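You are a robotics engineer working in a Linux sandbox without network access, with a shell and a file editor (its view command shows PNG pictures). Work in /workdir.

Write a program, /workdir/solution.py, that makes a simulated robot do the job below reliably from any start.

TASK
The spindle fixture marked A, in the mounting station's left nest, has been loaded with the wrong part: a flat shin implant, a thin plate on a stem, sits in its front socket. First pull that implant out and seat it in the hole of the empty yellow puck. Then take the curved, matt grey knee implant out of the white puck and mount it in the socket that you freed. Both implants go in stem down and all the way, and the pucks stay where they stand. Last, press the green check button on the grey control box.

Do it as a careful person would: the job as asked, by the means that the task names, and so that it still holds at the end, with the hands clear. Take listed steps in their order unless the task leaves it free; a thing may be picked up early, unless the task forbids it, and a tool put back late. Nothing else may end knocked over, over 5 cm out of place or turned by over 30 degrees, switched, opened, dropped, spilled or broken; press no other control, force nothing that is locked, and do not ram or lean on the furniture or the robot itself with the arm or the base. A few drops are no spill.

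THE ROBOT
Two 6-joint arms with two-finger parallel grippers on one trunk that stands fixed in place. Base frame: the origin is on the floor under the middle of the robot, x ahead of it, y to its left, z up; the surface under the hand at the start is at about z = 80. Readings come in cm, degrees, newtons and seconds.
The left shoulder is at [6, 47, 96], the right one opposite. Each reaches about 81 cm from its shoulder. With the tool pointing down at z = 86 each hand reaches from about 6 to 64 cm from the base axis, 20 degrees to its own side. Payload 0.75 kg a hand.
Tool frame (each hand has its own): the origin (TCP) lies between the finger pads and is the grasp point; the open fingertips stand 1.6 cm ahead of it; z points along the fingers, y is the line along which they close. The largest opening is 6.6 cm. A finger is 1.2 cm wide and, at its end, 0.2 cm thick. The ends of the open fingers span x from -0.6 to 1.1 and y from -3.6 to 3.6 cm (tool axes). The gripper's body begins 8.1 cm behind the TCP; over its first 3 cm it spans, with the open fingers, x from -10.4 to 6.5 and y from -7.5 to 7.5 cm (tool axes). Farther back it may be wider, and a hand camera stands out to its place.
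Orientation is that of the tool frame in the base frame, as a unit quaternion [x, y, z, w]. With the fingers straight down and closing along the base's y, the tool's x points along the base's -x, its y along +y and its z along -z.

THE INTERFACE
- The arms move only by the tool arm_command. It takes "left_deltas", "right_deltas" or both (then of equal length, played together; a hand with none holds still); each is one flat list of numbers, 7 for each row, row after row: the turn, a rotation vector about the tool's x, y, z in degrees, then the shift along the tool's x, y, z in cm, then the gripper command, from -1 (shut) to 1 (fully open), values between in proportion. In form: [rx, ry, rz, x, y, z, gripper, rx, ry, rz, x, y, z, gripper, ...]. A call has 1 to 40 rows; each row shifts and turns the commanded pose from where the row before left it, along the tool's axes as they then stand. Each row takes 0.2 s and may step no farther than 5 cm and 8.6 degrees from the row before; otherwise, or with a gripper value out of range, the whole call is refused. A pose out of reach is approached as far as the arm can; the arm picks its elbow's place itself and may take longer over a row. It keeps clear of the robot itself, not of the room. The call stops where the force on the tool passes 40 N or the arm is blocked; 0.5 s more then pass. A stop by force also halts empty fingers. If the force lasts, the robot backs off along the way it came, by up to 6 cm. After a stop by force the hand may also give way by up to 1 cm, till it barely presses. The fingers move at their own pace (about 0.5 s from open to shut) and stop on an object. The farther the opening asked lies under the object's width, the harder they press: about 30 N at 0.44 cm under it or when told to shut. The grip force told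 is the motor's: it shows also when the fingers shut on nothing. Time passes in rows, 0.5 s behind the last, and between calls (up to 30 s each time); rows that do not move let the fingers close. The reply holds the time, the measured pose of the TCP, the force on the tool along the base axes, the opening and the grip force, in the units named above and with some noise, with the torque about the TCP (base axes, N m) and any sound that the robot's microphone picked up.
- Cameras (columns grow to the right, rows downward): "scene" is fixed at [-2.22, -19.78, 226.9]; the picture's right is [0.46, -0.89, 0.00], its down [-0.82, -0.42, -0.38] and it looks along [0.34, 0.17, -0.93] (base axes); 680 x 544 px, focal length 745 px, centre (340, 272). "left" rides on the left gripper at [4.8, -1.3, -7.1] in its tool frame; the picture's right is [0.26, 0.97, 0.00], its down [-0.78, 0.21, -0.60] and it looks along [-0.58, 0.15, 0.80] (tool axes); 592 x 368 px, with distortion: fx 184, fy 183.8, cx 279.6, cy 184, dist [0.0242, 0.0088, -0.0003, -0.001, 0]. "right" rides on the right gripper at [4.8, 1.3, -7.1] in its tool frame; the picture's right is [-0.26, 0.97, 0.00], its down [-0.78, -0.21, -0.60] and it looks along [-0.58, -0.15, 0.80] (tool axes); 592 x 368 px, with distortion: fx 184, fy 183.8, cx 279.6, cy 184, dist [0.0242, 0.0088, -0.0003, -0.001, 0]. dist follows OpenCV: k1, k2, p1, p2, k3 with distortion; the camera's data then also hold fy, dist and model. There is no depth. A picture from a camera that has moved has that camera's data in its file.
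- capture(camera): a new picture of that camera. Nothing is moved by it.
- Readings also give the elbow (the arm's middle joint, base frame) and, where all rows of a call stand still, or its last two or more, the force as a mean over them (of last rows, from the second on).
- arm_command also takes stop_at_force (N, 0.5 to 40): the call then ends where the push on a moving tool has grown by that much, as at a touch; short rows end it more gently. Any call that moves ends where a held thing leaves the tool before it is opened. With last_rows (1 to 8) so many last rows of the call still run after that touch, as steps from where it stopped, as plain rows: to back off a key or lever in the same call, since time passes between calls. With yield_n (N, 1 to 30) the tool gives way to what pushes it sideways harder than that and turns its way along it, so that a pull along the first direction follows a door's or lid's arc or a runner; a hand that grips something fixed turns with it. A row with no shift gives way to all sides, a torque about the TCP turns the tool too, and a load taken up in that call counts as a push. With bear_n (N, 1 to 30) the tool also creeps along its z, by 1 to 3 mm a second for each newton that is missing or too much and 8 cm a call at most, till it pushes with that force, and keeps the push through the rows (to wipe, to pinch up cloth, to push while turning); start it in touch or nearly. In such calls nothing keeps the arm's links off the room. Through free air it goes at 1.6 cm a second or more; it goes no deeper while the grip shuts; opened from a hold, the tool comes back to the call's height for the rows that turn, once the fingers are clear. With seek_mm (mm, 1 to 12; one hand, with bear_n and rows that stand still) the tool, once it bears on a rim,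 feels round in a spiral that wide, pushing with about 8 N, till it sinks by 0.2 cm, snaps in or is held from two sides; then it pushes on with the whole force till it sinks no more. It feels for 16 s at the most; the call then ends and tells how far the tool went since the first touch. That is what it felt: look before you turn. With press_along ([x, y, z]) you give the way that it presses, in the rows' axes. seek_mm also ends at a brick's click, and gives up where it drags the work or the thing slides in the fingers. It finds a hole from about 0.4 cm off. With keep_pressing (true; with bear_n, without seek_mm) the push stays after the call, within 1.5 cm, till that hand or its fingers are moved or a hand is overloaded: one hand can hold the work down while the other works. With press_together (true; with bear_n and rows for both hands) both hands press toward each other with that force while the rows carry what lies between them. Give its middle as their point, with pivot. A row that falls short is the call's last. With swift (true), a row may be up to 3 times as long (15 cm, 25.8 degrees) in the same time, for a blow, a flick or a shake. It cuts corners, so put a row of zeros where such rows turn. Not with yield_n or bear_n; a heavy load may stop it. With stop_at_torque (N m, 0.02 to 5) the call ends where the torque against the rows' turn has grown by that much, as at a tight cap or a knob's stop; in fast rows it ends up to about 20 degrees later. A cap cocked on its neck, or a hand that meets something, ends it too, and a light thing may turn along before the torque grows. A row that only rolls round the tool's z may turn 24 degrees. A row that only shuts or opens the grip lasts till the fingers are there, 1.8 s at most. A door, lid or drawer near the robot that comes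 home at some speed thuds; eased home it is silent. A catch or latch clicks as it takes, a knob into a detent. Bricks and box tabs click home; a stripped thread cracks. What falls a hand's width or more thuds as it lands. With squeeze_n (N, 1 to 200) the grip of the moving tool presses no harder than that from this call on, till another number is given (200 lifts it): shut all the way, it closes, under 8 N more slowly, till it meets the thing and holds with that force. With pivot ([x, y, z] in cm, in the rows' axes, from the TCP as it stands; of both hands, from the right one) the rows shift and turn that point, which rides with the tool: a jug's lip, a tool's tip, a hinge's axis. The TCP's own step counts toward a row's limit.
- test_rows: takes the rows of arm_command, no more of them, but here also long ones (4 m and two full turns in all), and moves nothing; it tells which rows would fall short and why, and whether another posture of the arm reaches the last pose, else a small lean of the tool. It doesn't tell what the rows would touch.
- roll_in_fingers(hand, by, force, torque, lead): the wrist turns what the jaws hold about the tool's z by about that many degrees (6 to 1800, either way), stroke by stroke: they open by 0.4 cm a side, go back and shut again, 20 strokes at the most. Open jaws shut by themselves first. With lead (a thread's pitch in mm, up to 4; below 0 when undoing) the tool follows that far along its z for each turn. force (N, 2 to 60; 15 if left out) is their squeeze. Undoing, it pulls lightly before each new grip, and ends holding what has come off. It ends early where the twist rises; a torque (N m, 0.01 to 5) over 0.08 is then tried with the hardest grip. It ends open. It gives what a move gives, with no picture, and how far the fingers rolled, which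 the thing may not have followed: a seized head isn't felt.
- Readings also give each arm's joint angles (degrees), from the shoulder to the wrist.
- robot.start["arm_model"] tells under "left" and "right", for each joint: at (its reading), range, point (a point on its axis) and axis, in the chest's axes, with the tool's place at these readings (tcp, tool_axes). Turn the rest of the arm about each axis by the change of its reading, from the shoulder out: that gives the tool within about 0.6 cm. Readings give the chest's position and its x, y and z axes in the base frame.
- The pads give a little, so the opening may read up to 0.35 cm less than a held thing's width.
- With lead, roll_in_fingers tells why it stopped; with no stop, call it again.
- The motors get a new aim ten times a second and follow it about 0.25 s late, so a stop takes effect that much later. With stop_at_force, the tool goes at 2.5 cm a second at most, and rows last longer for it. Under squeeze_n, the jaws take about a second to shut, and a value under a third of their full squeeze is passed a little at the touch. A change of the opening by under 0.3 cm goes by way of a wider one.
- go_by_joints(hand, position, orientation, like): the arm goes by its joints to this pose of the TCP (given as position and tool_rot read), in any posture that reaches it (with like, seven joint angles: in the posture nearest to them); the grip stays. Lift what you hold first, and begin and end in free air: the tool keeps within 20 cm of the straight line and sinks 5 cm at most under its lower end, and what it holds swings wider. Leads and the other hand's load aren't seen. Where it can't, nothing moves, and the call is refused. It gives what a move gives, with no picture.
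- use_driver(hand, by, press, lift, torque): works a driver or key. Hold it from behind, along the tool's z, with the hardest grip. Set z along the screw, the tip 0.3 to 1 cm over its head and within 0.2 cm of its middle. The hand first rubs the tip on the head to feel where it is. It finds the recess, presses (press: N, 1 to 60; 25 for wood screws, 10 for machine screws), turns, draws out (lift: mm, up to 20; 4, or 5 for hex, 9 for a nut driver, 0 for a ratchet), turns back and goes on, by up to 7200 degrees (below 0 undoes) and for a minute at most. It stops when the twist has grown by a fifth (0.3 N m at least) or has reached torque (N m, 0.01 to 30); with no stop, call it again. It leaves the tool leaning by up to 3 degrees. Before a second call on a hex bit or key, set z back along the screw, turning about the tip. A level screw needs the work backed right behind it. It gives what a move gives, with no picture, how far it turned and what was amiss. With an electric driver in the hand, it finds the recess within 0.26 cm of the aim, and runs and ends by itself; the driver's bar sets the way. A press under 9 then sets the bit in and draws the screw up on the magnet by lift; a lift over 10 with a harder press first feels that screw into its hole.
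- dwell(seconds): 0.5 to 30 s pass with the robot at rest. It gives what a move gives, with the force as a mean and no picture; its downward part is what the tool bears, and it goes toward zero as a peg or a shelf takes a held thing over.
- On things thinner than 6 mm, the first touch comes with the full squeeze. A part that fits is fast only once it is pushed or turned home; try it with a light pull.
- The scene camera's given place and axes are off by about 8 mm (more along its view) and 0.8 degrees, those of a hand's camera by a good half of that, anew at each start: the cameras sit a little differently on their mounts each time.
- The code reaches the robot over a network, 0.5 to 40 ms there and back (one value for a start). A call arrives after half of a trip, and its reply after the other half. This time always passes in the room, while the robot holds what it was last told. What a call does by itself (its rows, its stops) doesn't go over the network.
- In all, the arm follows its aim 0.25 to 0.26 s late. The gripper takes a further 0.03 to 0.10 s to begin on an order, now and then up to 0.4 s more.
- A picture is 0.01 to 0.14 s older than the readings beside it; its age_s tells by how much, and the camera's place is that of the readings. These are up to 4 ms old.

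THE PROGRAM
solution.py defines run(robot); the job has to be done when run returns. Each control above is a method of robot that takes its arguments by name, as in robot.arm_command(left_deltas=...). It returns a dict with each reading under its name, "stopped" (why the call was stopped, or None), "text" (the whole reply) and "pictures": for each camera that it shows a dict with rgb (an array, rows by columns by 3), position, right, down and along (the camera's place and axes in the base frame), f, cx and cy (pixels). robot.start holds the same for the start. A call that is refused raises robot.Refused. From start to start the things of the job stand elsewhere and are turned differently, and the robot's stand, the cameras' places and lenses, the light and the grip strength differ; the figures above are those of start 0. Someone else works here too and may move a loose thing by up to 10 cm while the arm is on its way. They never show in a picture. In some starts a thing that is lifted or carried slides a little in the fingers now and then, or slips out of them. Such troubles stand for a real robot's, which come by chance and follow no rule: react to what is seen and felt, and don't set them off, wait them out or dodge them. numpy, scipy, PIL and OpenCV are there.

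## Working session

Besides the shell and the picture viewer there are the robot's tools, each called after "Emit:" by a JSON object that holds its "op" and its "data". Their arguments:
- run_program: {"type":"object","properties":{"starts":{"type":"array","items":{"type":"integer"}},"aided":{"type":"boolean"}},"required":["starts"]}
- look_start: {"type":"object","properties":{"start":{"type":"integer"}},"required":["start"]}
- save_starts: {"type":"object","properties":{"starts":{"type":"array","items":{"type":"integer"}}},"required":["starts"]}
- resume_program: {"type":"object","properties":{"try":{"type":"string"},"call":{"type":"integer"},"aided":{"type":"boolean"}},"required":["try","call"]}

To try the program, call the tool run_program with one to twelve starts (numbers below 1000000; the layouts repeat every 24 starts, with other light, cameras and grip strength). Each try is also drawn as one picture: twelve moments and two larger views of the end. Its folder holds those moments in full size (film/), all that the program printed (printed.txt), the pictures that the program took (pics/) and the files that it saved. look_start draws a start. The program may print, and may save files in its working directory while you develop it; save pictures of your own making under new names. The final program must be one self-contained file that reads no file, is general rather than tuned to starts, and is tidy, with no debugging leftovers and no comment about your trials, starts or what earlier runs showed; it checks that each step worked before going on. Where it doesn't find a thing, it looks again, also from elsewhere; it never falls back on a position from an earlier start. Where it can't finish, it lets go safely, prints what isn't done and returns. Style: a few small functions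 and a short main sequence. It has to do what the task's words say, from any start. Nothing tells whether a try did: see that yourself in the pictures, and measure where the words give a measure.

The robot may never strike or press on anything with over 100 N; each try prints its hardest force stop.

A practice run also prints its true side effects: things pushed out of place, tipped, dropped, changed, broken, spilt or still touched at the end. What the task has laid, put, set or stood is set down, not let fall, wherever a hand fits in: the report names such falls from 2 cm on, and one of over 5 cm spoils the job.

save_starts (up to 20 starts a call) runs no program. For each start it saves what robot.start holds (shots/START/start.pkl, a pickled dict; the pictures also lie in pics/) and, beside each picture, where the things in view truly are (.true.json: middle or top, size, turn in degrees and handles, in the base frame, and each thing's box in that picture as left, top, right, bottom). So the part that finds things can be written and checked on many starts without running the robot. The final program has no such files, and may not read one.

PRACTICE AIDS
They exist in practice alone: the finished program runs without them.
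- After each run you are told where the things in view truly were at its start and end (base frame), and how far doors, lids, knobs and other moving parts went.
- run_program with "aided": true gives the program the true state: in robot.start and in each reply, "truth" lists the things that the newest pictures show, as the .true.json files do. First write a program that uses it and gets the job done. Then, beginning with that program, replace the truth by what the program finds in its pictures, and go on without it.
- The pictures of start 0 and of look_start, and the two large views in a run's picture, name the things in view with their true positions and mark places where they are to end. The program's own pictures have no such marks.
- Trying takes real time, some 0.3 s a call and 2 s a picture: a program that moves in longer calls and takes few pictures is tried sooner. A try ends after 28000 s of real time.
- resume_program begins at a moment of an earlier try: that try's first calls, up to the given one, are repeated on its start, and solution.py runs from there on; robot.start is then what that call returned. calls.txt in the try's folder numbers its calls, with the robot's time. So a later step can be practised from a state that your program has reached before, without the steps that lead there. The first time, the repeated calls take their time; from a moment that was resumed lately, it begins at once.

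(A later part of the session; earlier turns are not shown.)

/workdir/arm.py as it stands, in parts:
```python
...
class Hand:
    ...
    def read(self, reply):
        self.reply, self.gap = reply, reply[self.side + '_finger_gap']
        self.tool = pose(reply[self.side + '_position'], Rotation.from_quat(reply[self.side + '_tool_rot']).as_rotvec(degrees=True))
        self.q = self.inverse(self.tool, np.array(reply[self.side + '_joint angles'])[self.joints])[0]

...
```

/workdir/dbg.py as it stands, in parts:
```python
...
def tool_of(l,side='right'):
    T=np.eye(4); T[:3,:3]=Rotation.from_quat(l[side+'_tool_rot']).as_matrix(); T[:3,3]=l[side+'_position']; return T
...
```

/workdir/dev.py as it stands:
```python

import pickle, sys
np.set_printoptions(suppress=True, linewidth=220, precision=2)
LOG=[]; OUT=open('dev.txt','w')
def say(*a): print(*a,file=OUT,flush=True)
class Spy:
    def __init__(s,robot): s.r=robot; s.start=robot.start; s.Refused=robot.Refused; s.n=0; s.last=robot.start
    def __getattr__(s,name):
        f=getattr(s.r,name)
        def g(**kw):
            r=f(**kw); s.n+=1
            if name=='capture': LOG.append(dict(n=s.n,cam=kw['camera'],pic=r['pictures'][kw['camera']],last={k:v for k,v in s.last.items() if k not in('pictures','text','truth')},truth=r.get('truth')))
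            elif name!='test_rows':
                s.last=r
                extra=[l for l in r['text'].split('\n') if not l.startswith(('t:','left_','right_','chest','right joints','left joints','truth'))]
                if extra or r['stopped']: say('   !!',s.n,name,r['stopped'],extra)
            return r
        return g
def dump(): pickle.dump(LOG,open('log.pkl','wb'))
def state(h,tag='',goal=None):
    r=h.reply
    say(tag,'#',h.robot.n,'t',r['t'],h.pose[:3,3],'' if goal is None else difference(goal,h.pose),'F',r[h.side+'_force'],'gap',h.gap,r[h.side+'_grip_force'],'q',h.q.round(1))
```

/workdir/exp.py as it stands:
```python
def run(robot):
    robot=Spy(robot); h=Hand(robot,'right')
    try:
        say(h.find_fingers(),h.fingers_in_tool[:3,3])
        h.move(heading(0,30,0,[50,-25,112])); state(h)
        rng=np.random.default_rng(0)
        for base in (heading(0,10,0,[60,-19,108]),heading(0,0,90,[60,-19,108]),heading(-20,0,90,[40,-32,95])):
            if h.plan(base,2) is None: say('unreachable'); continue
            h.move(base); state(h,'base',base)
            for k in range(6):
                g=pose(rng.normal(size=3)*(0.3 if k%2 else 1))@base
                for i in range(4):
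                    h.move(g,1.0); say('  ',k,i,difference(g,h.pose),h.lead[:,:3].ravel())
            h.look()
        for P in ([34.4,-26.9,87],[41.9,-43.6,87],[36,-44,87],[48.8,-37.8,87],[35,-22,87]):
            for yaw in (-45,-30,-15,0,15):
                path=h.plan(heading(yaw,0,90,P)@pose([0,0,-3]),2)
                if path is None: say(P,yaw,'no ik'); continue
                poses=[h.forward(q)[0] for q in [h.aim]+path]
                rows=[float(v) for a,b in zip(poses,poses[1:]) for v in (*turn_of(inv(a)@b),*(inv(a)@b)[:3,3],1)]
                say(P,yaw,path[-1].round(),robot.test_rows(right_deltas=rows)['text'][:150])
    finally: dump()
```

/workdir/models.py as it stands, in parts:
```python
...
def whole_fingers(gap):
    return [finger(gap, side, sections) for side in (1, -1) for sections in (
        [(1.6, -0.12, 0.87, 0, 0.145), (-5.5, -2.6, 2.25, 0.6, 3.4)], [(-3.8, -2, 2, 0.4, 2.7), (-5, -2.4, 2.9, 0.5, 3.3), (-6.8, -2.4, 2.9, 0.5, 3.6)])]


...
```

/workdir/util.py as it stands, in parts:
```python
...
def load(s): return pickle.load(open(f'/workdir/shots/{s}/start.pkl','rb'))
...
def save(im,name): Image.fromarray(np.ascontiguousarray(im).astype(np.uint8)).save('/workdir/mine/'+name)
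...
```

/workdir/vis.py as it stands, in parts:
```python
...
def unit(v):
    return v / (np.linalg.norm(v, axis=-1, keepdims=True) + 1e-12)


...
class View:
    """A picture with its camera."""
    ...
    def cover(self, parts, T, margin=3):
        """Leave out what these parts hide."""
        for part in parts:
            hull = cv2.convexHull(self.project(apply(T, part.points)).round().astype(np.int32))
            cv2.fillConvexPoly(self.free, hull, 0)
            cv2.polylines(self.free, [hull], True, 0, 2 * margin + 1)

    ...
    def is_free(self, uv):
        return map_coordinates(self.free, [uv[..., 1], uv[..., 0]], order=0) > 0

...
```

```bash
cd /workdir && cat util.py dbg.py ba.py; ls runs mine | head -100
```

```text
import pickle, json, numpy as np, cv2
from PIL import Image
def load(s): return pickle.load(open(f'/workdir/shots/{s}/start.pkl','rb'))
def truth(s):
    th={}
    for c in ['scene','right','left']:
        for t in json.load(open(f'/workdir/shots/{s}/pics/000_{c}.true.json'))['things']:
            th[t['name']]=t
    return th
def proj(p,P):
    d=np.asarray(P,float)-p['position']
    x,y,z=d@p['right'],d@p['down'],d@p['along']
    return np.stack([p['cx']+p['f']*x/z,p['cy']+p['f']*y/z],-1)
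def crop(img,c,r,k):
    M=np.array([[k,0,k*(r-c[0])],[0,k,k*(r-c[1])]],float)
    return cv2.warpAffine(img,M,(int(2*r*k),int(2*r*k)),flags=cv2.INTER_CUBIC)
def grid(ims,n):
    while len(ims)%n: ims=ims+[np.zeros_like(ims[0])]
    return np.vstack([np.hstack(ims[i:i+n]) for i in range(0,len(ims),n)])
def save(im,name): Image.fromarray(np.ascontiguousarray(im).astype(np.uint8)).save('/workdir/mine/'+name)
def projd(p,P):
    d=np.asarray(P,float)-p['position']
    x,y,z=d@p['right'],d@p['down'],d@p['along']
    x=x/z;y=y/z
    if 'dist' in p:
        k1,k2,p1,p2,k3=p['dist']; r2=x*x+y*y; g=1+k1*r2+k2*r2*r2+k3*r2**3
        x,y=x*g+2*p1*x*y+p2*(r2+2*x*x), y*g+p1*(r2+2*y*y)+2*p2*x*y
    return np.stack([p['cx']+p['f']*x,p['cy']+p.get('fy',p['f'])*y],-1)
def upright(p,C,w=6,h=6,k=50,ticks=True):
    """vertical plane through C facing the camera"""
    C=np.array(C,float); d=C-p['position']; d[2]=0; d/=np.linalg.norm(d)
    r=np.cross(d,[0,0,1])
    u,v=np.meshgrid(np.arange(-w*k,w*k)/k,-np.arange(-h*k,h*k)/k)
    P=C+u[...,None]*r+v[...,None]*np.array([0,0,1.])
    m=projd(p,P).astype(np.float32)
    im=cv2.remap(p['rgb'],m[...,0],m[...,1],cv2.INTER_CUBIC)
    if ticks:
        for i in range(-int(w),int(w)+1):
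            for j in range(-int(h),int(h)+1):
                cv2.circle(im,(int((w+i)*k),int((h+j)*k)),2 if (i or j) else 4,(255,0,0),-1)
    return im
from util import *
from vis import *
np.set_printoptions(suppress=True, linewidth=220, precision=2)
def tool_of(l,side='right'):
    T=np.eye(4); T[:3,:3]=Rotation.from_quat(l[side+'_tool_rot']).as_matrix(); T[:3,3]=l[side+'_position']; return T
def overlay(view,items,k=3,box=None,flip=True,gamma=0.8):
    im=cv2.resize((255*(view.rgb/255)**gamma).astype(np.uint8),None,fx=k,fy=k,interpolation=cv2.INTER_CUBIC)
    allp=[]
    for parts,T in items:
        edge,uv,normal,off,tr=matches(view,parts,T,2)
        for p,o,t in zip(uv,off,tr):
            q=((p+0.5)*k-0.5); allp.append(q)
            cv2.circle(im,(int(round(q[0])),int(round(q[1]))),1,(0,255,0) if t*np.exp(-.5*(o/.7)**2)>.5 else (255,0,0),-1)
    if box is not None:
        allp=np.array(allp); c=(allp.min(0)+allp.max(0))/2 if len(allp) else np.array(im.shape[1::-1])/2
        im=cv2.getRectSubPix(im,box,(float(round(c[0])),float(round(c[1]))))
    return im[::-1,::-1] if flip else im
from dbg import *
from scipy.spatial import cKDTree
def ba(build,g,views,Ts,free,spread,reaches=(5,4,3,2,2,2),gsig=0.5,verbose=True,groups=None,anchor=False):
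    groups=list(range(len(views))) if groups is None else groups; m=max(groups)+1; tot=np.zeros(6*m)
    g=dict(g); Ts=list(Ts); n=len(free)
    for reach in reaches:
        cache={}
        blocks=[]
        for v,T in zip(views,Ts):
            ex=getattr(v,'extra',{}); key=str(ex)
            if key not in cache: cache[key]=build({**g,**ex}),[build({**g,**ex,k:g[k]+0.02}) for k in free]
            parts,pert=cache[key]
            eye=apply(inv(T),v.camera[:3,3])
            middle=np.mean([p.points.mean(0) for p in parts],0); sp=2*np.linalg.norm(eye-middle)/v.data['f']
            Jg=[];Jp=[];off=[];w=[]
            for k,p in enumerate(parts):
                if not p.weight: continue
                e=p.outline(eye,sp)
                for o in parts:
                    if o is not p: e=e[~o.hides(e[:,:3],eye)]
                if len(e)==0: continue
                uv=v.project(apply(T,e[:,:3]))
                al,out=(v.project(apply(T,e[:,:3]+0.01*e[:,q:q+3]))-uv for q in (3,6))
                nr=unit(al[:,::-1]*[1,-1]); nr*=np.where(np.sum(nr*out,1)<0,-1,1)[:,None]
                f=v.is_free(uv); e,uv,nr=e[f],uv[f],nr[f]
                if len(e)==0: continue
                o,h=v.steps(uv,nr,e[:,9],reach)
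                J=np.zeros((len(e),n))
                for j,pp in enumerate(pert):
                    if np.allclose(pp[k].points,p.points): continue
                    idx=cKDTree(p.points).query(e[:,:3],k=1)[1]
                    e2=pp[k].outline(eye,sp/6)
                    i2=cKDTree(np.c_[e2[:,:3],0.15*e2[:,6:9]]).query(np.c_[e[:,:3],0.15*e[:,6:9]])[1]
                    d=e2[i2,:3]-e[:,:3]; d-=np.sum(d*e2[i2,3:6],1)[:,None]*e2[i2,3:6]
                    J[:,j]=np.clip(np.sum((v.project(apply(T,e[:,:3]+d))-uv)*nr,1)/0.02,-40,40)
                Jg.append(J); off.append(o); w.append(np.clip((h-1)/4,0,1)*e[:,10])
                Jp.append(np.transpose([np.sum((v.project(apply(T@pose(d[:3],d[3:]),e[:,:3]))-uv)*nr,1)/0.01 for d in np.eye(6)*0.01]))
            blocks.append((np.vstack(Jg),np.vstack(Jp),np.concatenate(off),np.concatenate(w)))
        x=np.zeros(n+6*m)
        for scale in (reach,reach/2,reach/2,reach/4,reach/4):
            H=np.diag(np.r_[[1/gsig**2]*n,np.tile(4/np.square(spread),m)]); b=np.zeros(n+6*m); sh=[]
            if anchor: b[n:]=-np.diag(H)[n:]*tot
            for i,(Jg,Jp,o,w) in enumerate(blocks):
                id=np.r_[np.arange(n),n+6*groups[i]+np.arange(6)]; J=np.c_[Jg,Jp]; r=o-J@x[id]
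                ww=w/(1+(r/scale)**2)**2
                H[np.ix_(id,id)]+=J.T@(ww[:,None]*J); b[id]+=J.T@(ww*o)
                sh.append(np.sum(w*np.exp(-.5*(r/.7)**2))/np.sum(w))
            x=np.linalg.solve(H,b)
        for j,k in enumerate(free): g[k]+=x[j]
        tot+=x[n:]; Ts=[T@pose(x[n+6*i:n+6*i+3],x[n+6*i+3:n+6*i+6]) for i,T in zip(groups,Ts)]
    if verbose: print({k:round(float(g[k]),3) for k in free},np.round(sh,2))
    return g,Ts
mine:
a.png
b.png
geo1.pkl
geo2.pkl
geo4.pkl
geo5.pkl
sc0.png
sc1.png
sc2.png
sc3.png

runs:
002_start1
004_start0
005_start0
006_start0
006_start1
```

View /workdir/start0/pics/000_scene.png

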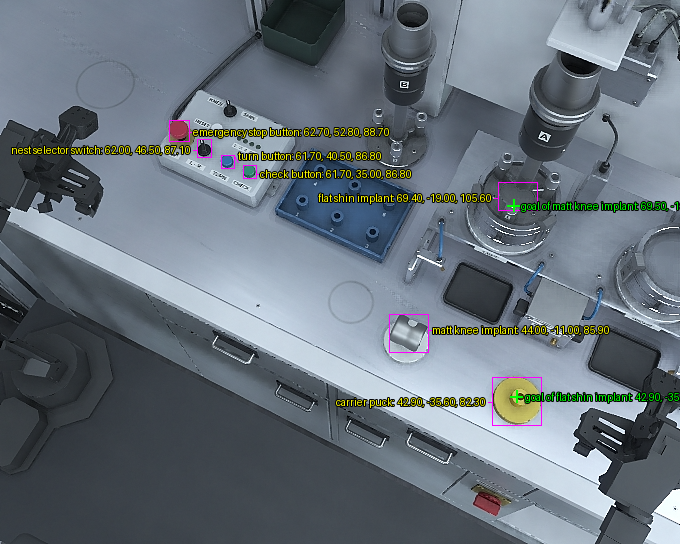

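```bash
cd /workdir && sed -i 's/heading(0,0,90,/heading(0,0,-90,/; s/heading(-20,0,90,/heading(-20,0,-90,/; s/heading(yaw,0,90,P)/heading(yaw,0,-90,P)/' exp.py && cat vis.py models.py arm.py dev.py exp.py > solution.py && ls runs/006_start0 runs/006_start0/pics | head -80; cat shots/0/pics/000_scene.true.json | head -c 3000
```

```text
runs/006_start0:
calls.txt
data.pkl
film
film.png
log.pkl
pics
printed.txt
solution.py

runs/006_start0/pics:
000_left.json
000_left.png
000_right.json
000_right.png
000_scene.json
000_scene.png
002_right.json
002_right.png
004_right.json
004_right.png
007_right.json
007_right.png
012_right.json
012_right.png
018_right.json
018_right.png
023_right.json
023_right.png
029_right.json
029_right.png
034_right.json
034_right.png
040_right.json
040_right.png
042_right.json
042_right.png
044_right.json
044_right.png
047_right.json
047_right.png
049_right.json
049_right.png
051_right.json
051_right.png
053_right.json
053_right.png
056_right.json
056_right.png
058_right.json
058_right.png
060_right.json
060_right.png
066_right.json
066_right.png
071_right.json
071_right.png
077_right.json
077_right.png
082_right.json
082_right.png
088_right.json
088_right.png
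094_right.json
094_right.png
096_right.json
096_right.png
098_right.json
098_right.png
100_right.json
100_right.png
103_right.json
103_right.png
105_right.json
105_right.png
107_right.json
107_right.png
110_right.json
110_right.png
112_right.json
{"time_s": 0.0, "things": [{"name": "flat shin implant", "centre": [69.4, -19.0, 105.6], "size": [7.0, 4.3, 5.2], "yaw": -90.0, "tilt": 0, "foot_top_z": [103.0, 108.2], "box": [498, 182, 537, 210]}, {"name": "yellow puck socket", "top": [42.9, -35.6, 82.0], "size": [1.4, 1.4], "yaw": 23.0}, {"name": "matt knee implant", "centre": [44.0, -11.0, 85.9], "size": [6.0, 5.7, 7.8], "yaw": -90.0, "tilt": 0, "foot_top_z": [82.0, 89.8], "box": [389, 314, 428, 352]}, {"name": "fixture A socket 1", "top": [69.5, -19.0, 103.0], "size": [1.4, 1.4], "yaw": -90.0}, {"name": "check button", "centre": [61.7, 35.0, 86.8], "handles": [[61.7, 35.0, 87.4]], "moves": "slides", "axis": [0.0, 0.0, -1.0], "now": -0.0, "shut_open": [0.0, 0.5], "box": [243, 165, 256, 178]}, {"name": "carrier puck", "centre": [42.9, -35.6, 82.3], "size": [9.2, 9.2, 4.6], "yaw": 23.0, "tilt": 0, "foot_top_z": [80.0, 84.6], "box": [492, 377, 541, 425]}, {"name": "emergency stop button", "centre": [62.7, 52.8, 88.7], "handles": [[62.7, 52.8, 89.3]], "moves": "slides", "axis": [0.0, 0.0, -1.0], "now": 0.0, "shut_open": [0.0, 0.9], "box": [169, 120, 189, 141]}, {"name": "nest selector switch", "centre": [62.0, 46.5, 87.1], "handles": [[62.0, 46.5, 87.8]], "moves": "turns", "axis": [0.0, 0.0, -1.0], "pivot": [62.0, 46.5, 86.1], "now": -40.0, "shut_open": [-40.0, 40.0], "box": [197, 139, 211, 157]}, {"name": "turn button", "centre": [61.7, 40.5, 86.8], "handles": [[61.7, 40.5, 87.4]], "moves": "slides", "axis": [0.0, 0.0, -1.0], "now": -0.0, "shut_open": [0.0, 0.5], "box": [221, 155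, 234, 168]}]}
```

Emit:
{"op": "run_program", "data": {"starts": [0], "aided": true}}

```text
start 0: the program ran to its end; ended at 111 s after 101 calls; force stops 0; side effects: none; picture: runs/007_start0/film.png
truly, at the start (base frame, cm): flat shin implant middle [69.4, -19.0, 105.6], turned -90.0 degrees; yellow puck socket top [42.9, -35.6, 82.0], turned 23.0 degrees; matt knee implant middle [44.0, -11.0, 85.9], turned -90.0 degrees; fixture A socket 1 top [69.5, -19.0, 103.0], turned -90.0 degrees; check button middle [61.7, 35.0, 86.8], slid to -0.0 (shut 0.0, open 0.5); carrier puck middle [42.9, -35.6, 82.3], turned 23.0 degrees; emergency stop button middle [62.7, 52.8, 88.7], slid to 0.0 (shut 0.0, open 0.9); nest selector switch middle [62.0, 46.5, 87.1], turned to -40.0 degrees (shut -40.0, open 40.0); turn button middle [61.7, 40.5, 86.8], slid to -0.0 (shut 0.0, open 0.5)
truly, at the end (base frame, cm): flat shin implant middle [69.4, -19.0, 105.6], turned -90.0 degrees; yellow puck socket top [42.9, -35.6, 82.0], turned 23.0 degrees; matt knee implant middle [44.0, -11.0, 85.9], turned -90.0 degrees; fixture A socket 1 top [69.5, -19.0, 103.0], turned -90.0 degrees; check button middle [61.7, 35.0, 86.8], slid to -0.0 (shut 0.0, open 0.5); carrier puck middle [42.9, -35.6, 82.3], turned 23.0 degrees; carrier puck middle [44.0, -11.0, 82.3], turned -90.0 degrees; catch tray middle [60.5, -20.0, 80.7], turned -90.0 degrees; middle table drawer middle [47.0, -24.3, 66.5], slid to 0.0 (shut 0.0, open 38.0); catch tray middle [60.5, -52.0, 80.7], turned -90.0 degrees; left turning nest middle [75.0, -19.0, 95.9], turned to -0.0 degrees (shut 0.0, open 360.0); right turning nest middle [75.0, -51.0, 95.9], turned to 0.0 degrees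 (shut 0.0, open 360.0); emergency stop button middle [62.7, 52.8, 88.7], slid to 0.0 (shut 0.0, open 0.9); nest selector switch middle [62.0, 46.5, 87.1], turned to -40.0 degrees (shut -40.0, open 40.0); turn button middle [61.7, 40.5, 86.8], slid to -0.0 (shut 0.0, open 0.5)
truly, parts that move: check button slides from 0 (shut) to 5 (open) mm: -0 at the start, -0 to -0 on the way, -0 at the end; emergency stop button slides from 0 (shut) to 9 (open) mm: 0 at the start, 0 to 0 on the way, 0 at the end; nest selector switch turns from -40 (shut) to 40 (open) degrees: -40 at the start, -40 to -40 on the way, -40 at the end; turn button slides from 0 (shut) to 5 (open) mm: -0 at the start, -0 to -0 on the way, -0 at the end; left turning nest turns from 0 (shut) to 360 (open) degrees: -0 at the start, -0 to -0 on the way, -0 at the end; right turning nest turns from 0 (shut) to 360 (open) degrees: 0 at the start, 0 to 0 on the way, 0 at the end; middle table drawer slides from 0 (shut) to 380 (open) mm: 0 at the start, 0 to 0 on the way, 0 at the end
```

```bash
cd /workdir && cat runs/007_start0/dev.txt
```

```text
0.9249409301656479 [-0.39 -0.32  0.55]
 # 2 t 6.0 [ 49.83 -25.04 112.24]  F [-10.1, -9.0, -5.2] gap 6.59 0.1 q [ 40.9  -2.9 100.8 -54.7  44.3  68.5]
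base # 3 t 8.3 [ 60.12 -19.09 108.04] [ 0.12 -0.09  0.04 -0.42  0.3  -0.21] F [-13.0, -11.2, -0.4] gap 6.59 0.0 q [ 39.9  20.5  90.3 -98.9  40.  109.7]
   0 0 [-0.08  0.06 -0.08 -0.29  0.3   0.35] [-0.2  -2.15 -0.23 -0.19  0.2   0.  ]
   0 1 [ 0.01 -0.01 -0.07  0.09 -0.02  0.07] [-0.2  -2.15 -0.37 -0.19  0.19  0.  ]
   0 2 [ 0.02 -0.02 -0.07  0.   -0.02  0.  ] [-0.2  -2.15 -0.44 -0.15  0.19  0.  ]
   0 3 [ 0.02 -0.09 -0.02  0.06 -0.02 -0.25] [-0.2  -2.19 -0.45 -0.13  0.19  0.  ]
   1 0 [ 0.15 -0.03  0.2   0.24 -0.34 -0.1 ] [-0.2  -2.19 -0.45 -0.01  0.06  0.37]
   1 1 [ 0.08 -0.01 -0.    0.    0.23  0.  ] [-0.2  -2.24 -0.45  0.07  0.06  0.61]
   1 2 [-0.01 -0.05 -0.13 -0.32  0.3   0.03] [-0.2  -2.22 -0.45  0.12  0.06  0.52]
   1 3 [-0.01 -0.02  0.18  0.16 -0.34 -0.01] [-0.2  -2.22 -0.49  0.12  0.06  0.52]
   2 0 [-0.11 -0.01  0.23  0.19 -0.34  0.31] [-0.2  -2.22 -0.91  0.12  0.46  0.52]
   2 1 [ 0.11  0.06  0.03  0.05  0.14 -0.41] [-0.2  -2.22 -0.16  0.12  0.1   0.52]
   2 2 [ 0.   -0.01 -0.02 -0.03  0.23 -0.32] [-0.28 -2.32 -0.16  0.12  0.1   0.8 ]
   2 3 [-0.04 -0.19 -0.31 -0.24  0.23  0.1 ] [-0.1  -2.2  -0.16  0.12  0.1   0.14]
   3 0 [ 0.08  0.16  0.23  0.32 -0.02 -0.03] [-0.1  -2.32 -0.16  0.03  0.1   0.8 ]
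   3 1 [-0.14  0.01 -0.05 -0.07 -0.02  0.09] [-0.21 -2.15 -0.16  0.03  0.1   0.41]
   3 2 [-0.1  -0.04 -0.02 -0.06 -0.02  0.25] [-0.17 -2.15 -0.64  0.03  0.37  0.41]
   3 3 [-0.04 -0.02 -0.    0.01 -0.02  0.16] [-0.17 -2.15 -0.89  0.08  0.51  0.41]
   4 0 [ 0.03  0.03  0.15  0.07 -0.34 -0.09] [-0.17 -2.22 -0.89  0.03  0.51  0.56]
   4 1 [-0.02 -0.05 -0.03 -0.16  0.14  0.01] [-0.13 -2.13 -0.89  0.03  0.51  0.48]
   4 2 [ 0.26  0.17  0.1   0.16 -0.34 -0.01] [-0.13 -2.13 -0.13  0.07 -0.    0.48]
   4 3 [ 0.01  0.03 -0.08 -0.09  0.14 -0.07] [-0.13 -2.24 -0.13  0.03 -0.    0.59]
   5 0 [-0.15 -0.07 -0.04 -0.09 -0.02 -0.07] [-0.22 -2.24 -0.57  0.03  0.22  0.59]
   5 1 [-0.02 -0.1   0.1  -0.01 -0.02 -0.16] [-0.2  -2.24 -0.61  0.03  0.37  0.59]
   5 2 [ 0.11 -0.02 -0.14 -0.09  0.23 -0.07] [-0.2  -2.24 -0.39  0.03  0.15  0.59]
   5 3 [-0.01 -0.06 -0.13 -0.01 -0.02 -0.16] [-0.2  -2.31 -0.39  0.02  0.15  0.43]
base # 29 t 44.5 [ 59.89 -19.02 108.05] [-0.11 -0.02  0.05 -0.11  0.    0.11] F [13.2, 12.0, -4.6] gap 6.59 0.0 q [  39.5   21.8   95.8 -119.4   46.8   39.3]
   0 0 [-0.05 -0.15 -0.03 -0.23  0.11  0.11] [-0.23 -2.06 -0.85  0.17  0.44  0.13]
   0 1 [ 0.04  0.07 -0.02 -0.23  0.11  0.11] [-0.23 -2.06 -0.7   0.17  0.39  0.13]
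   0 2 [-0.03  0.17  0.18  0.11 -0.23  0.11] [-0.23 -2.08 -0.7   0.17  0.39  0.38]
   0 3 [ 0.02 -0.08 -0.06 -0.   -0.11  0.11] [-0.09 -2.08 -0.7   0.17  0.39  0.14]
   1 0 [ 0.02  0.2   0.07  0.11 -0.    0.11] [-0.23 -2.21 -0.7   0.17  0.39  0.5 ]
   1 1 [-0.03 -0.01 -0.03  0.11 -0.    0.11] [-0.21 -2.14 -0.7   0.17  0.39  0.32]
   1 2 [ 0.16 -0.09  0.02  0.52  0.17 -0.4 ] [-0.21 -2.14 -0.21  0.17  0.19  0.32]
   1 3 [-0.01  0.14  0.06 -0.   -0.    0.  ] [-0.21 -2.22 -0.21  0.02  0.19  0.58]
   2 0 [ 0.02 -0.11 -0.18 -0.17  0.29  0.17] [-0.01 -2.22 -0.5   0.02  0.27  0.58]
   2 1 [ 0.13 -0.1  -0.01 -0.    0.11  0.11] [-0.01 -2.22 -0.44  0.28  0.27  0.58]
   2 2 [-0.03 -0.02 -0.25 -0.    0.11  0.11] [-0.01 -2.22 -0.44  0.32  0.27  0.27]
   2 3 [-0.01 -0.01  0.07  0.11  0.   -0.11] [-0.01 -2.19 -0.34  0.28  0.27  0.27]
   3 0 [-0.04  0.06  0.05  0.06 -0.17 -0.17] [-0.01 -2.29 -0.34  0.12  0.27  0.4 ]
   3 1 [-0.11  0.13  0.15 -0.   -0.11  0.34] [-0.11 -2.07 -0.34  0.12  0.27  0.28]
   3 2 [-0.04  0.01 -0.01 -0.   -0.11 -0.11] [-0.19 -2.07 -0.37  0.12  0.22  0.28]
   3 3 [ 0.04 -0.03  0.1  -0.23  0.11  0.11] [-0.08 -1.92 -0.3   0.12  0.22  0.28]
   4 0 [-0.09  0.06 -0.17  0.11 -0.11  0.  ] [-0.08 -2.05 -0.3  -0.02  0.22  0.04]
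   4 1 [-0.11  0.06 -0.02 -0.   -0.    0.  ] [-0.24 -1.99 -0.44 -0.02  0.22  0.04]
   4 2 [ 0.05  0.03 -0.08 -0.   -0.    0.  ] [-0.23 -1.99 -0.35 -0.02  0.06  0.04]
   4 3 [ 0.09 -0.02 -0.09 -0.    0.23 -0.  ] [-0.23 -2.09 -0.35 -0.02  0.06  0.17]
   5 0 [-0.2  -0.13 -0.   -0.    0.11  0.11] [-0.21 -2.09 -1.04 -0.02  0.53  0.17]
   5 1 [ 0.1   0.02 -0.04  0.11 -0.23 -0.11] [-0.21 -2.09 -0.79 -0.02  0.22  0.17]
   5 2 [-0.04 -0.05 -0.08 -0.11 -0.23  0.11] [-0.21 -2.08 -0.79 -0.02  0.22 -0.18]
   5 3 [-0.   -0.08 -0.02 -0.    0.23 -0.  ] [-0.21 -2.08 -0.89  0.06  0.22 -0.18]
base # 55 t 79.2 [ 40.32 -31.95  95.23] [ 0.32  0.05  0.23  0.42 -0.6  -0.22] F [2.8, 2.9, 3.0] gap 6.59 0.1 q [  55.6   18.4  139.5 -103.3   85.1   69.1]
   0 0 [-0.06  0.    0.3   0.37 -0.24 -0.22] [-0.21 -1.53 -0.89  0.38  0.12  0.54]
   0 1 [-0.1  -0.08  0.05  0.05 -0.07 -0.22] [-0.34 -1.53 -0.89  0.38  0.24  0.44]
   0 2 [ 0.17  0.15  0.24  0.64 -0.64 -0.22] [-0.24 -1.53 -0.27  0.38  0.17  0.44]
   0 3 [-0.07  0.21  0.13 -0.25 -0.07  0.32] [-0.24 -1.39 -0.27  0.05  0.17  0.5 ]
   1 0 [-0.06 -0.04  0.14  0.27 -0.11  0.01] [-0.3  -1.39 -0.43  0.05  0.55  0.5 ]
   1 1 [ 0.06 -0.03  0.03  0.11 -0.02 -0.04] [-0.15 -1.39 -0.4   0.05  0.61  0.5 ]
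   1 2 [-0.   -0.12 -0.2  -0.34  0.06 -0.04] [-0.15 -1.39 -0.4   0.2   0.2   0.33]
   1 3 [-0.02 -0.1  -0.1   0.2   0.14 -0.1 ] [-0.15 -1.41 -0.5   0.26  0.2   0.33]
   2 0 [ 0.03  0.02  0.12  0.3  -0.29  0.19] [-0.09 -1.41 -0.57  0.26  0.35  0.33]
   2 1 [ 0.07  0.03  0.05 -0.23  0.04  0.08] [-0.09 -1.41 -0.49  0.37  0.39  0.33]
   2 2 [ 0.01  0.02 -0.01 -0.27  0.11 -0.22] [-0.09 -1.41 -0.49  0.32  0.28  0.53]
   2 3 [ 0.01  0.04  0.01 -0.   -0.    0.3 ] [-0.05 -1.33 -0.49  0.32  0.28  0.39]
   3 0 [ 0.14  0.11 -0.14  0.2   0.14  0.26] [-0.05 -1.56 -0.49  0.49  0.28  0.57]
   3 1 [ 0.01 -0.01 -0.11  0.11  0.27  0.26] [-0.05 -1.48 -0.49  0.57  0.28  0.39]
   3 2 [-0.02  0.07  0.03 -0.09  0.13  0.08] [-0.05 -1.48 -0.44  0.46  0.41  0.39]
   3 3 [ 0.06 -0.08  0.12 -0.06 -0.34  0.19] [ 0.19 -1.48 -0.44  0.46  0.49  0.19]
   4 0 [-0.13  0.02  0.04  0.23 -0.04  0.08] [-0.05 -1.48 -0.63  0.46  0.68  0.19]
   4 1 [ 0.04 -0.07 -0.01  0.09 -0.13  0.08] [ 0.12 -1.48 -0.73  0.46  0.63  0.19]
   4 2 [ 0.02  0.1   0.04 -0.07 -0.05 -0.1 ] [ 0.12 -1.58 -0.46  0.35  0.63  0.19]
   4 3 [-0.02  0.05  0.02  0.29  0.01 -0.1 ] [-0.   -1.53 -0.46  0.35  0.63  0.32]
   5 0 [ 0.08 -0.    0.07 -0.29 -0.01 -0.33] [-0.   -1.6  -0.46  0.44  0.63  0.65]
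   5 1 [ 0.01 -0.05  0.    0.43 -0.19 -0.04] [-0.   -1.61 -0.46  0.51  0.63  0.6 ]
   5 2 [-0.02  0.04  0.17  0.54 -0.21  0.08] [-0.   -1.61 -0.48  0.44  0.63  0.6 ]
   5 3 [ 0.02  0.01 -0.05 -0.27  0.11 -0.08] [ 0.01 -1.61 -0.48  0.44  0.5   0.6 ]
[34.4, -26.9, 87] -45 [ 73.  44. 110. -65. 102.  66.] every row is in reach
[34.4, -26.9, 87] -30 [ 76.  39. 123. -75.  95.  74.] right hand would fall short: row 7 (row 7: the arm would meet the robot's body; short by 0.9 cm and 1.0 degrees; another posture of the arm reaches th
[34.4, -26.9, 87] -15 [ 78.  37. 136. -87.  90.  83.] right hand would fall short: row 7 (row 7: the arm would meet the robot's body; short by 0.9 cm and 0.0 degrees; another posture of the arm reaches th
[34.4, -26.9, 87] 0 [  76.   36.  148. -104.   91.   94.] right hand would fall short: row 7 (row 7: the arm would meet the robot's body; short by 0.7 cm and 1.0 degrees; another posture of the arm reaches th
[34.4, -26.9, 87] 15 [  67.   40.  158. -127.  100.  104.] right hand would fall short: row 8 (row 8: the arm would meet the robot's body; short by 0.8 cm and 2.0 degrees; another posture of the arm reaches th
[41.9, -43.6, 87] -45 [ 46.  37. 134. -89.  90.  81.] every row is in reach
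[41.9, -43.6, 87] -30 [  44.   36.  146. -106.   91.   92.] every row is in reach
[41.9, -43.6, 87] -15 [  35.   39.  156. -129.   99.  101.] every row is in reach
[41.9, -43.6, 87] 0 [  14.   42.  161. -165.  112.   96.] right hand would fall short: row 8 (row 8: the arm would meet the robot's body; short by 1.9 cm and 3.0 degrees; no clear posture reaches the last pos
[41.9, -43.6, 87] 15 no ik
[36, -44, 87] -45 [ 56.  36. 142. -79.  90.  88.] every row is in reach
[36, -44, 87] -30 [ 57.  38. 154. -93.  91. 101.] every row is in reach
[36, -44, 87] -15 [  51.   44.  163. -112.  101.  116.] right hand would fall short: row 7, 8 (row 7: the arm would meet the robot's body; short by 0.8 cm and 0.0 degrees; no clear posture reaches the last 
[36, -44, 87] 0 no ik
[36, -44, 87] 15 no ik
[48.8, -37.8, 87] -45 [ 45.  42. 115. -90.  90.  67.] every row is in reach
[48.8, -37.8, 87] -30 [  43.   38.  128. -107.   86.   77.] every row is in reach
[48.8, -37.8, 87] -15 [  37.   36.  139. -128.   87.   86.] every row is in reach
[48.8, -37.8, 87] 0 [  25.   36.  146. -155.   92.   91.] every row is in reach
[48.8, -37.8, 87] 15 no ik
[35, -22, 87] -45 [ 74.  48.  98. -66. 106.  59.] every row is in reach
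[35, -22, 87] -30 [ 77.  43. 112. -74.  97.  66.] right hand would fall short: row 8 (row 8: the arm would meet the robot's body; short by 0.9 cm and 1.0 degrees; another posture of the arm reaches th
[35, -22, 87] -15 [ 79.  39. 126. -86.  91.  75.] right hand would fall short: row 8 (row 8: the arm would meet the robot's body; short by 1.2 cm and 0.0 degrees; another posture of the arm reaches th
[35, -22, 87] 0 [  77.   36.  139. -102.   89.   85.] right hand would fall short: row 8 (row 8: the arm would meet the robot's body; short by 0.9 cm and 1.0 degrees; another posture of the arm reaches th
[35, -22, 87] 15 [  71.   37.  149. -124.   93.   95.] right hand would fall short: row 8 (row 8: the arm would meet the robot's body; short by 0.8 cm and 2.0 degrees; another posture of the arm reaches th
```

```bash
cd /workdir && cat > t1.py <<'EOF'
from dbg import *
exec(open('models.py').read())
L=pickle.load(open('runs/007_start0/log.pkl','rb'))
ims=[cv2.resize(l['pic']['rgb'],None,fx=1.5,fy=1.5,interpolation=cv2.INTER_CUBIC) for l in L[1:]]
save(np.hstack([np.rot90(i,-1) for i in ims[1:]]+[np.rot90(ims[0],2)[:,168:720].repeat(1,0)[np.r_[0:552,[551]*336]]]),'a.png')
EOF
python t1.py
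```

```text
(no output)
```

View /workdir/mine/a.png

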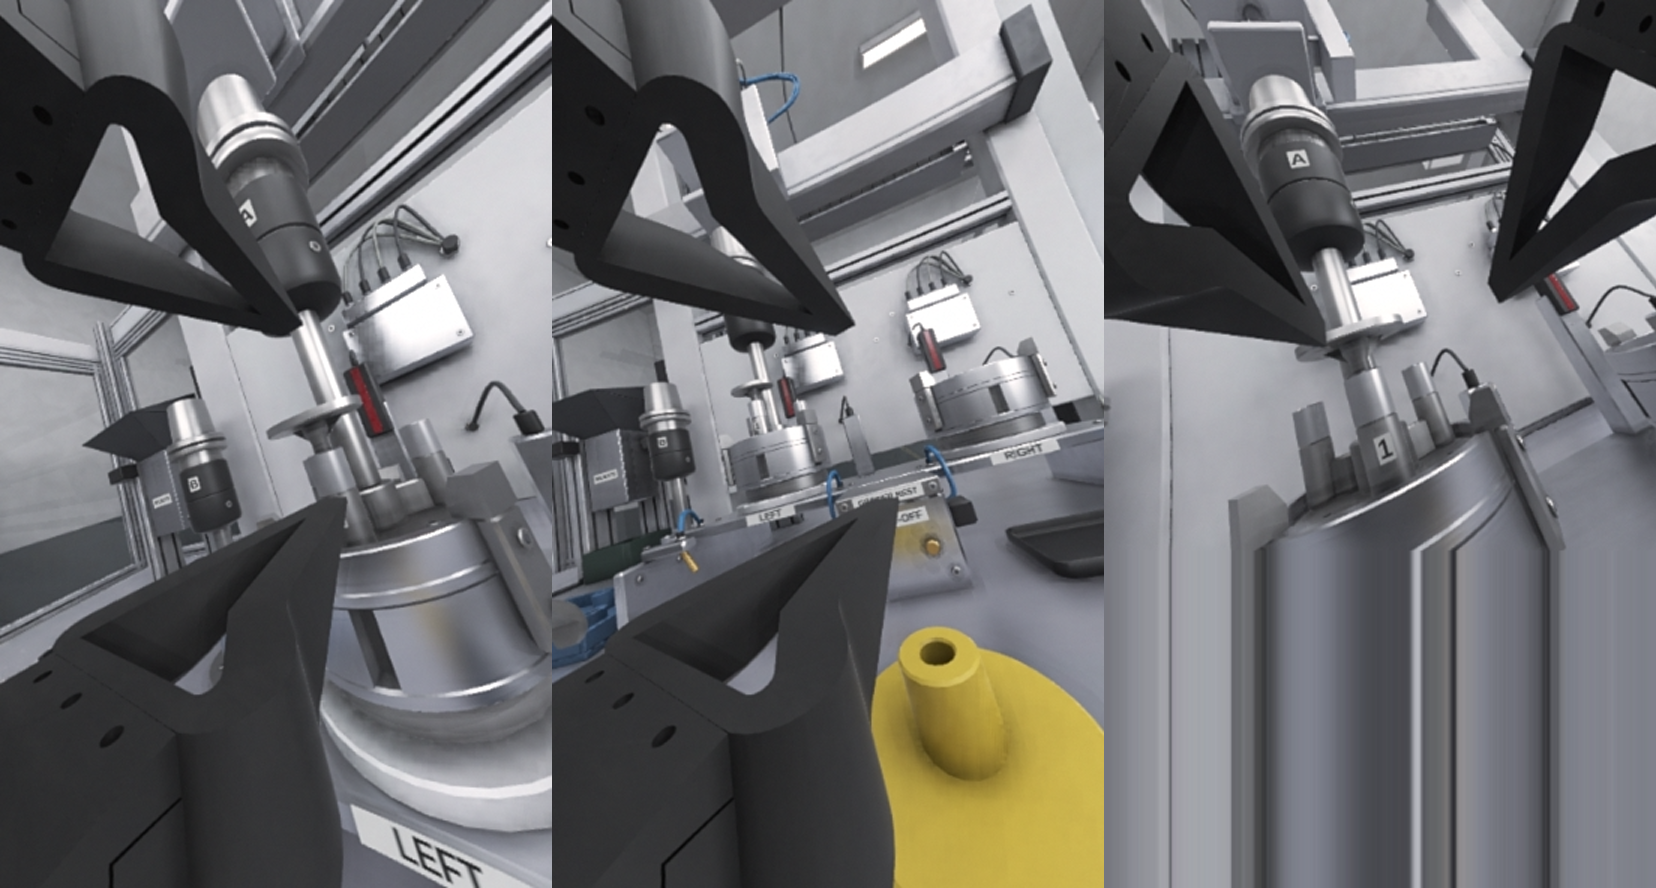

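View /workdir/runs/007_start0/film.png

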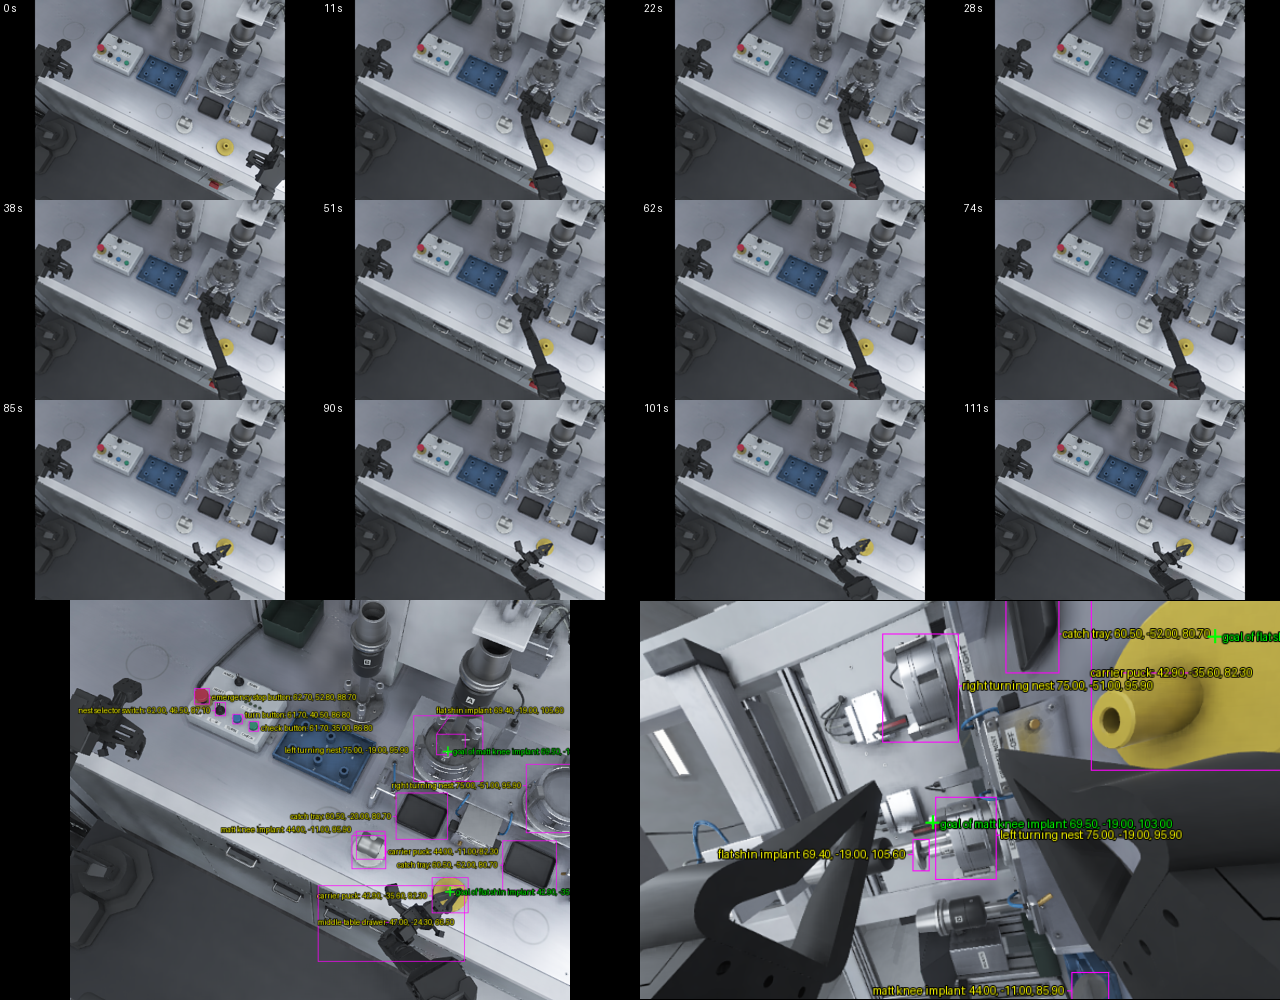

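```bash
cd /workdir && cat > t2.py <<'EOF'
from dbg import *
import time
exec(open('models.py').read())
def level(view):
    grey=cv2.cvtColor(view.data['rgb'],cv2.COLOR_RGB2GRAY)
    ends=cv2.createLineSegmentDetector().detect(grey)[0].reshape(-1,2,2)
    length=np.linalg.norm(ends[:,0]-ends[:,1],axis=1)
    keep=(length>12)&view.is_free(ends.mean(1))
    ends,length=ends[keep],length[keep]
    d=view.data
    K=np.array([[d['f'],0,d['cx']],[0,d.get('fy',d['f']),d['cy']],[0,0,1]])
    xy=cv2.undistortPoints(ends.reshape(-1,1,2).astype(float),K,np.array(d.get('dist',[0]*5),float)).reshape(-1,2,2)
    rays=np.concatenate([xy,np.ones((len(xy),2,1))],2)@view.camera[:3,:3].T
    n=unit(np.cross(rays[:,0],rays[:,1]))
    w=np.minimum(length,80)
    rng=np.random.default_rng(0)
    best=np.zeros(3)
    for spread,scale in ((5,1.5),(1.5,0.8),(0.5,0.5),(0.15,0.5)):
        turns=best+rng.normal(size=(1500,3))*spread
        miss=np.degrees(np.abs(n@Rotation.from_rotvec(turns,degrees=True).as_matrix().transpose(0,2,1)).min(2))
        sc=np.exp(-0.5*(miss/scale)**2)@w
        best=turns[sc.argmax()]
    return best,sc.max()/w.sum(),len(n)
for r in ['006_start0','006_start1','007_start0']:
    L=pickle.load(open(f'runs/{r}/log.pkl','rb'))
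    for i,l in enumerate(L):
        v=View(l['pic']); v.cover(whole_fingers(l['last']['right_finger_gap']),tool_of(l['last']),8)
        t=time.time(); b=level(v)
        print(r,i,np.array(l['last']['right_position']).round(),b[0],round(b[1],2),b[2],round(time.time()-t,2))
EOF
python t2.py
```

```text
006_start0 0 [ 50. -25. 112.] [ 5.89  2.89 -4.09] 0.45 271 0.13
006_start0 1 [ 56. -19. 109.] [ 6.12  2.43 -4.31] 0.42 293 0.13
006_start0 2 [ 61. -19. 108.] [ 6.24  2.22 -4.25] 0.39 293 0.12
006_start0 3 [ 61. -17. 105.] [ 6.13  2.21 -4.53] 0.48 290 0.11
006_start0 4 [ 63. -20. 106.] [ 6.31  1.95 -4.39] 0.42 260 0.12
006_start0 5 [ 62. -19. 109.] [ 6.36  2.14 -4.09] 0.41 254 0.13
006_start0 6 [ 62. -19. 108.] [ 6.18  2.32 -4.1 ] 0.41 281 0.12
006_start0 7 [ 63. -19. 105.] [ 6.09  2.06 -4.22] 0.43 260 0.1
006_start0 8 [ 62. -19. 105.] [ 6.19  2.13 -4.46] 0.41 259 0.1
006_start0 9 [ 64. -19. 107.] [ 6.23  2.04 -3.93] 0.43 280 0.11
006_start0 10 [ 64. -19. 108.] [ 6.3   2.19 -3.94] 0.41 259 0.11
006_start0 11 [ 63. -18. 110.] [ 6.22  2.62 -3.59] 0.36 272 0.11
006_start0 12 [ 64. -19. 110.] [ 6.41  3.05 -3.54] 0.48 252 0.11
006_start0 13 [ 63. -23. 111.] [ 6.46  2.98 -3.19] 0.47 256 0.11
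006_start0 14 [ 62. -16. 108.] [ 5.99  2.05 -3.55] 0.4 290 0.11
006_start0 15 [ 51. -20. 108.] [ 5.57  2.72 -4.38] 0.49 292 0.11
006_start0 16 [ 34. -11. 100.] [ 3.53  3.46 -5.41] 0.5 259 0.1
006_start0 17 [ 35. -11.  91.] [ 3.63  2.18 -6.32] 0.53 281 0.11
006_start0 18 [ 34. -12.  89.] [ 3.6   1.83 -6.34] 0.6 271 0.11
006_start0 19 [ 35. -12.  89.] [ 3.63  1.86 -6.46] 0.55 273 0.11
006_start0 20 [34. -9. 91.] [ 3.47  2.31 -6.26] 0.49 283 0.11
006_start0 21 [ 34. -11.  90.] [ 3.57  2.12 -6.36] 0.51 292 0.11
006_start0 22 [ 36. -13.  89.] [ 3.62  1.7  -6.37] 0.53 270 0.11
006_start0 23 [ 34. -11.  90.] [ 3.6   1.96 -6.39] 0.55 278 0.11
006_start0 24 [ 37. -11.  89.] [ 3.74  1.83 -6.48] 0.55 272 0.14
006_start0 25 [ 38. -11.  90.] [ 3.56  2.76 -6.49] 0.42 195 0.1
006_start0 26 [ 40. -11.  93.] [ 3.74  2.79 -5.57] 0.34 182 0.1
006_start0 27 [ 43. -11.  96.] [ 3.51  3.66 -4.77] 0.44 159 0.08
006_start0 28 [ 37. -14.  89.] [ 4.07  2.08 -6.72] 0.57 247 0.12
006_start0 29 [38. -8. 89.] [ 3.44  1.72 -5.52] 0.51 248 0.13
006_start0 30 [39. -5. 88.] [ 3.31  2.08 -3.89] 0.47 178 0.09
006_start0 31 [39. -5. 88.] [ 3.33  2.06 -4.05] 0.46 182 0.09
006_start0 32 [ 49. -31.  99.] [ 5.9   1.52 -5.77] 0.52 301 0.16
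006_start0 33 [ 49. -31. 100.] [ 6.07  1.48 -5.81] 0.52 291 0.15
006_start0 34 [ 50. -31. 103.] [ 6.14  1.59 -5.27] 0.51 301 0.16
006_start0 35 [ 50. -32. 101.] [ 6.15  1.16 -5.31] 0.5 309 0.16
006_start0 36 [ 47. -32.  97.] [ 5.9   1.08 -5.99] 0.49 297 0.15
006_start0 37 [ 48. -31.  99.] [ 5.82  1.26 -5.76] 0.5 285 0.15
006_start0 38 [ 51. -31. 102.] [ 6.06  1.53 -5.36] 0.51 299 0.16
006_start0 39 [ 49. -31. 101.] [ 6.07  1.54 -5.5 ] 0.54 310 0.16
006_start0 40 [ 52. -30.  97.] [ 6.17  1.09 -5.79] 0.5 309 0.16
006_start1 0 [ 50. -25. 112.] [ 2.42 -0.54  1.31] 0.45 272 0.15
006_start1 1 [ 56. -19. 109.] [1.88 1.01 2.2 ] 0.45 284 0.14
006_start1 2 [ 62. -19. 108.] [1.94 0.69 2.03] 0.47 272 0.14
006_start1 3 [ 61. -17. 104.] [1.94 0.99 1.96] 0.48 272 0.14
006_start1 4 [ 63. -20. 106.] [2.04 0.67 1.97] 0.48 261 0.13
006_start1 5 [ 62. -19. 109.] [1.98 0.49 2.11] 0.44 261 0.13
006_start1 6 [ 62. -19. 108.] [1.93 0.67 2.19] 0.46 272 0.14
006_start1 7 [ 63. -19. 105.] [2.06 0.89 2.04] 0.51 252 0.12
006_start1 8 [ 61. -19. 105.] [1.91 0.83 2.06] 0.49 264 0.13
006_start1 9 [ 63. -19. 107.] [1.67 1.17 2.21] 0.44 279 0.15
006_start1 10 [ 64. -19. 108.] [1.87 0.4  2.05] 0.46 263 0.14
006_start1 11 [ 63. -19. 110.] [ 2.06 -0.9   1.47] 0.44 265 0.14
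006_start1 12 [ 64. -20. 110.] [ 1.97 -0.81  1.31] 0.53 242 0.13
006_start1 13 [ 63. -22. 111.] [ 1.7  -1.54 -0.77] 0.42 236 0.12
006_start1 14 [ 62. -16. 108.] [1.81 0.47 2.16] 0.4 294 0.15
006_start1 15 [ 50. -20. 108.] [2.35 0.12 1.66] 0.52 298 0.15
006_start1 16 [ 34. -11. 100.] [2.55 1.08 1.25] 0.49 277 0.14
006_start1 17 [ 35. -11.  91.] [2.03 2.28 1.15] 0.5 297 0.15
006_start1 18 [ 34. -12.  89.] [1.88 2.38 0.93] 0.53 264 0.13
006_start1 19 [ 35. -12.  90.] [2.04 2.1  1.16] 0.53 272 0.14
006_start1 20 [34. -9. 91.] [1.87 2.18 1.28] 0.54 286 0.14
006_start1 21 [ 35. -10.  91.] [1.87 2.34 1.21] 0.52 283 0.14
006_start1 22 [ 36. -13.  89.] [2.02 2.28 1.05] 0.53 262 0.13
006_start1 23 [ 34. -11.  90.] [1.84 2.31 1.18] 0.49 286 0.14
006_start1 24 [ 37. -11.  89.] [1.95 2.35 0.99] 0.5 263 0.13
006_start1 25 [ 38. -11.  90.] [2.26 1.08 0.98] 0.44 198 0.1
006_start1 26 [ 40. -11.  93.] [ 2.45 -0.15  0.31] 0.32 168 0.08
006_start1 27 [ 44. -11.  95.] [ 2.74 -4.45 -0.02] 0.31 164 0.08
006_start1 28 [ 37. -14.  89.] [0.69 3.23 0.6 ] 0.46 225 0.11
006_start1 29 [38. -8. 89.] [2.69 0.8  1.42] 0.48 243 0.13
006_start1 30 [39. -5. 88.] [ 2.57 -0.81  1.74] 0.44 200 0.1
006_start1 31 [39. -5. 88.] [ 2.59 -0.72  1.72] 0.45 215 0.11
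006_start1 32 [ 49. -31. 100.] [1.95 1.83 1.45] 0.43 294 0.15
006_start1 33 [ 49. -31. 100.] [1.76 2.25 1.2 ] 0.45 289 0.15
006_start1 34 [ 51. -31. 103.] [1.25 2.67 1.17] 0.46 300 0.16
006_start1 35 [ 50. -32. 101.] [0.87 2.98 0.36] 0.48 298 0.16
006_start1 36 [ 48. -32.  97.] [0.49 2.99 0.11] 0.42 257 0.13
006_start1 37 [ 48. -32.  98.] [1.24 2.83 0.85] 0.42 278 0.14
006_start1 38 [ 51. -31. 101.] [1.53 2.39 1.44] 0.44 295 0.15
006_start1 39 [ 50. -31. 101.] [1.43 2.6  1.27] 0.43 309 0.15
006_start1 40 [ 52. -31.  97.] [ 0.52  3.26 -0.17] 0.43 270 0.14
007_start0 0 [ 30. -47. 116.] [ 4.67  1.25 -2.67] 0.36 199 0.1
007_start0 1 [ 59. -19. 107.] [ 6.11  2.03 -4.21] 0.42 268 0.13
007_start0 2 [ 60. -19. 108.] [ 6.22  2.01 -3.78] 0.44 264 0.13
007_start0 3 [ 39. -32.  95.] [ 3.59 -0.35 -5.66] 0.49 249 0.12
```

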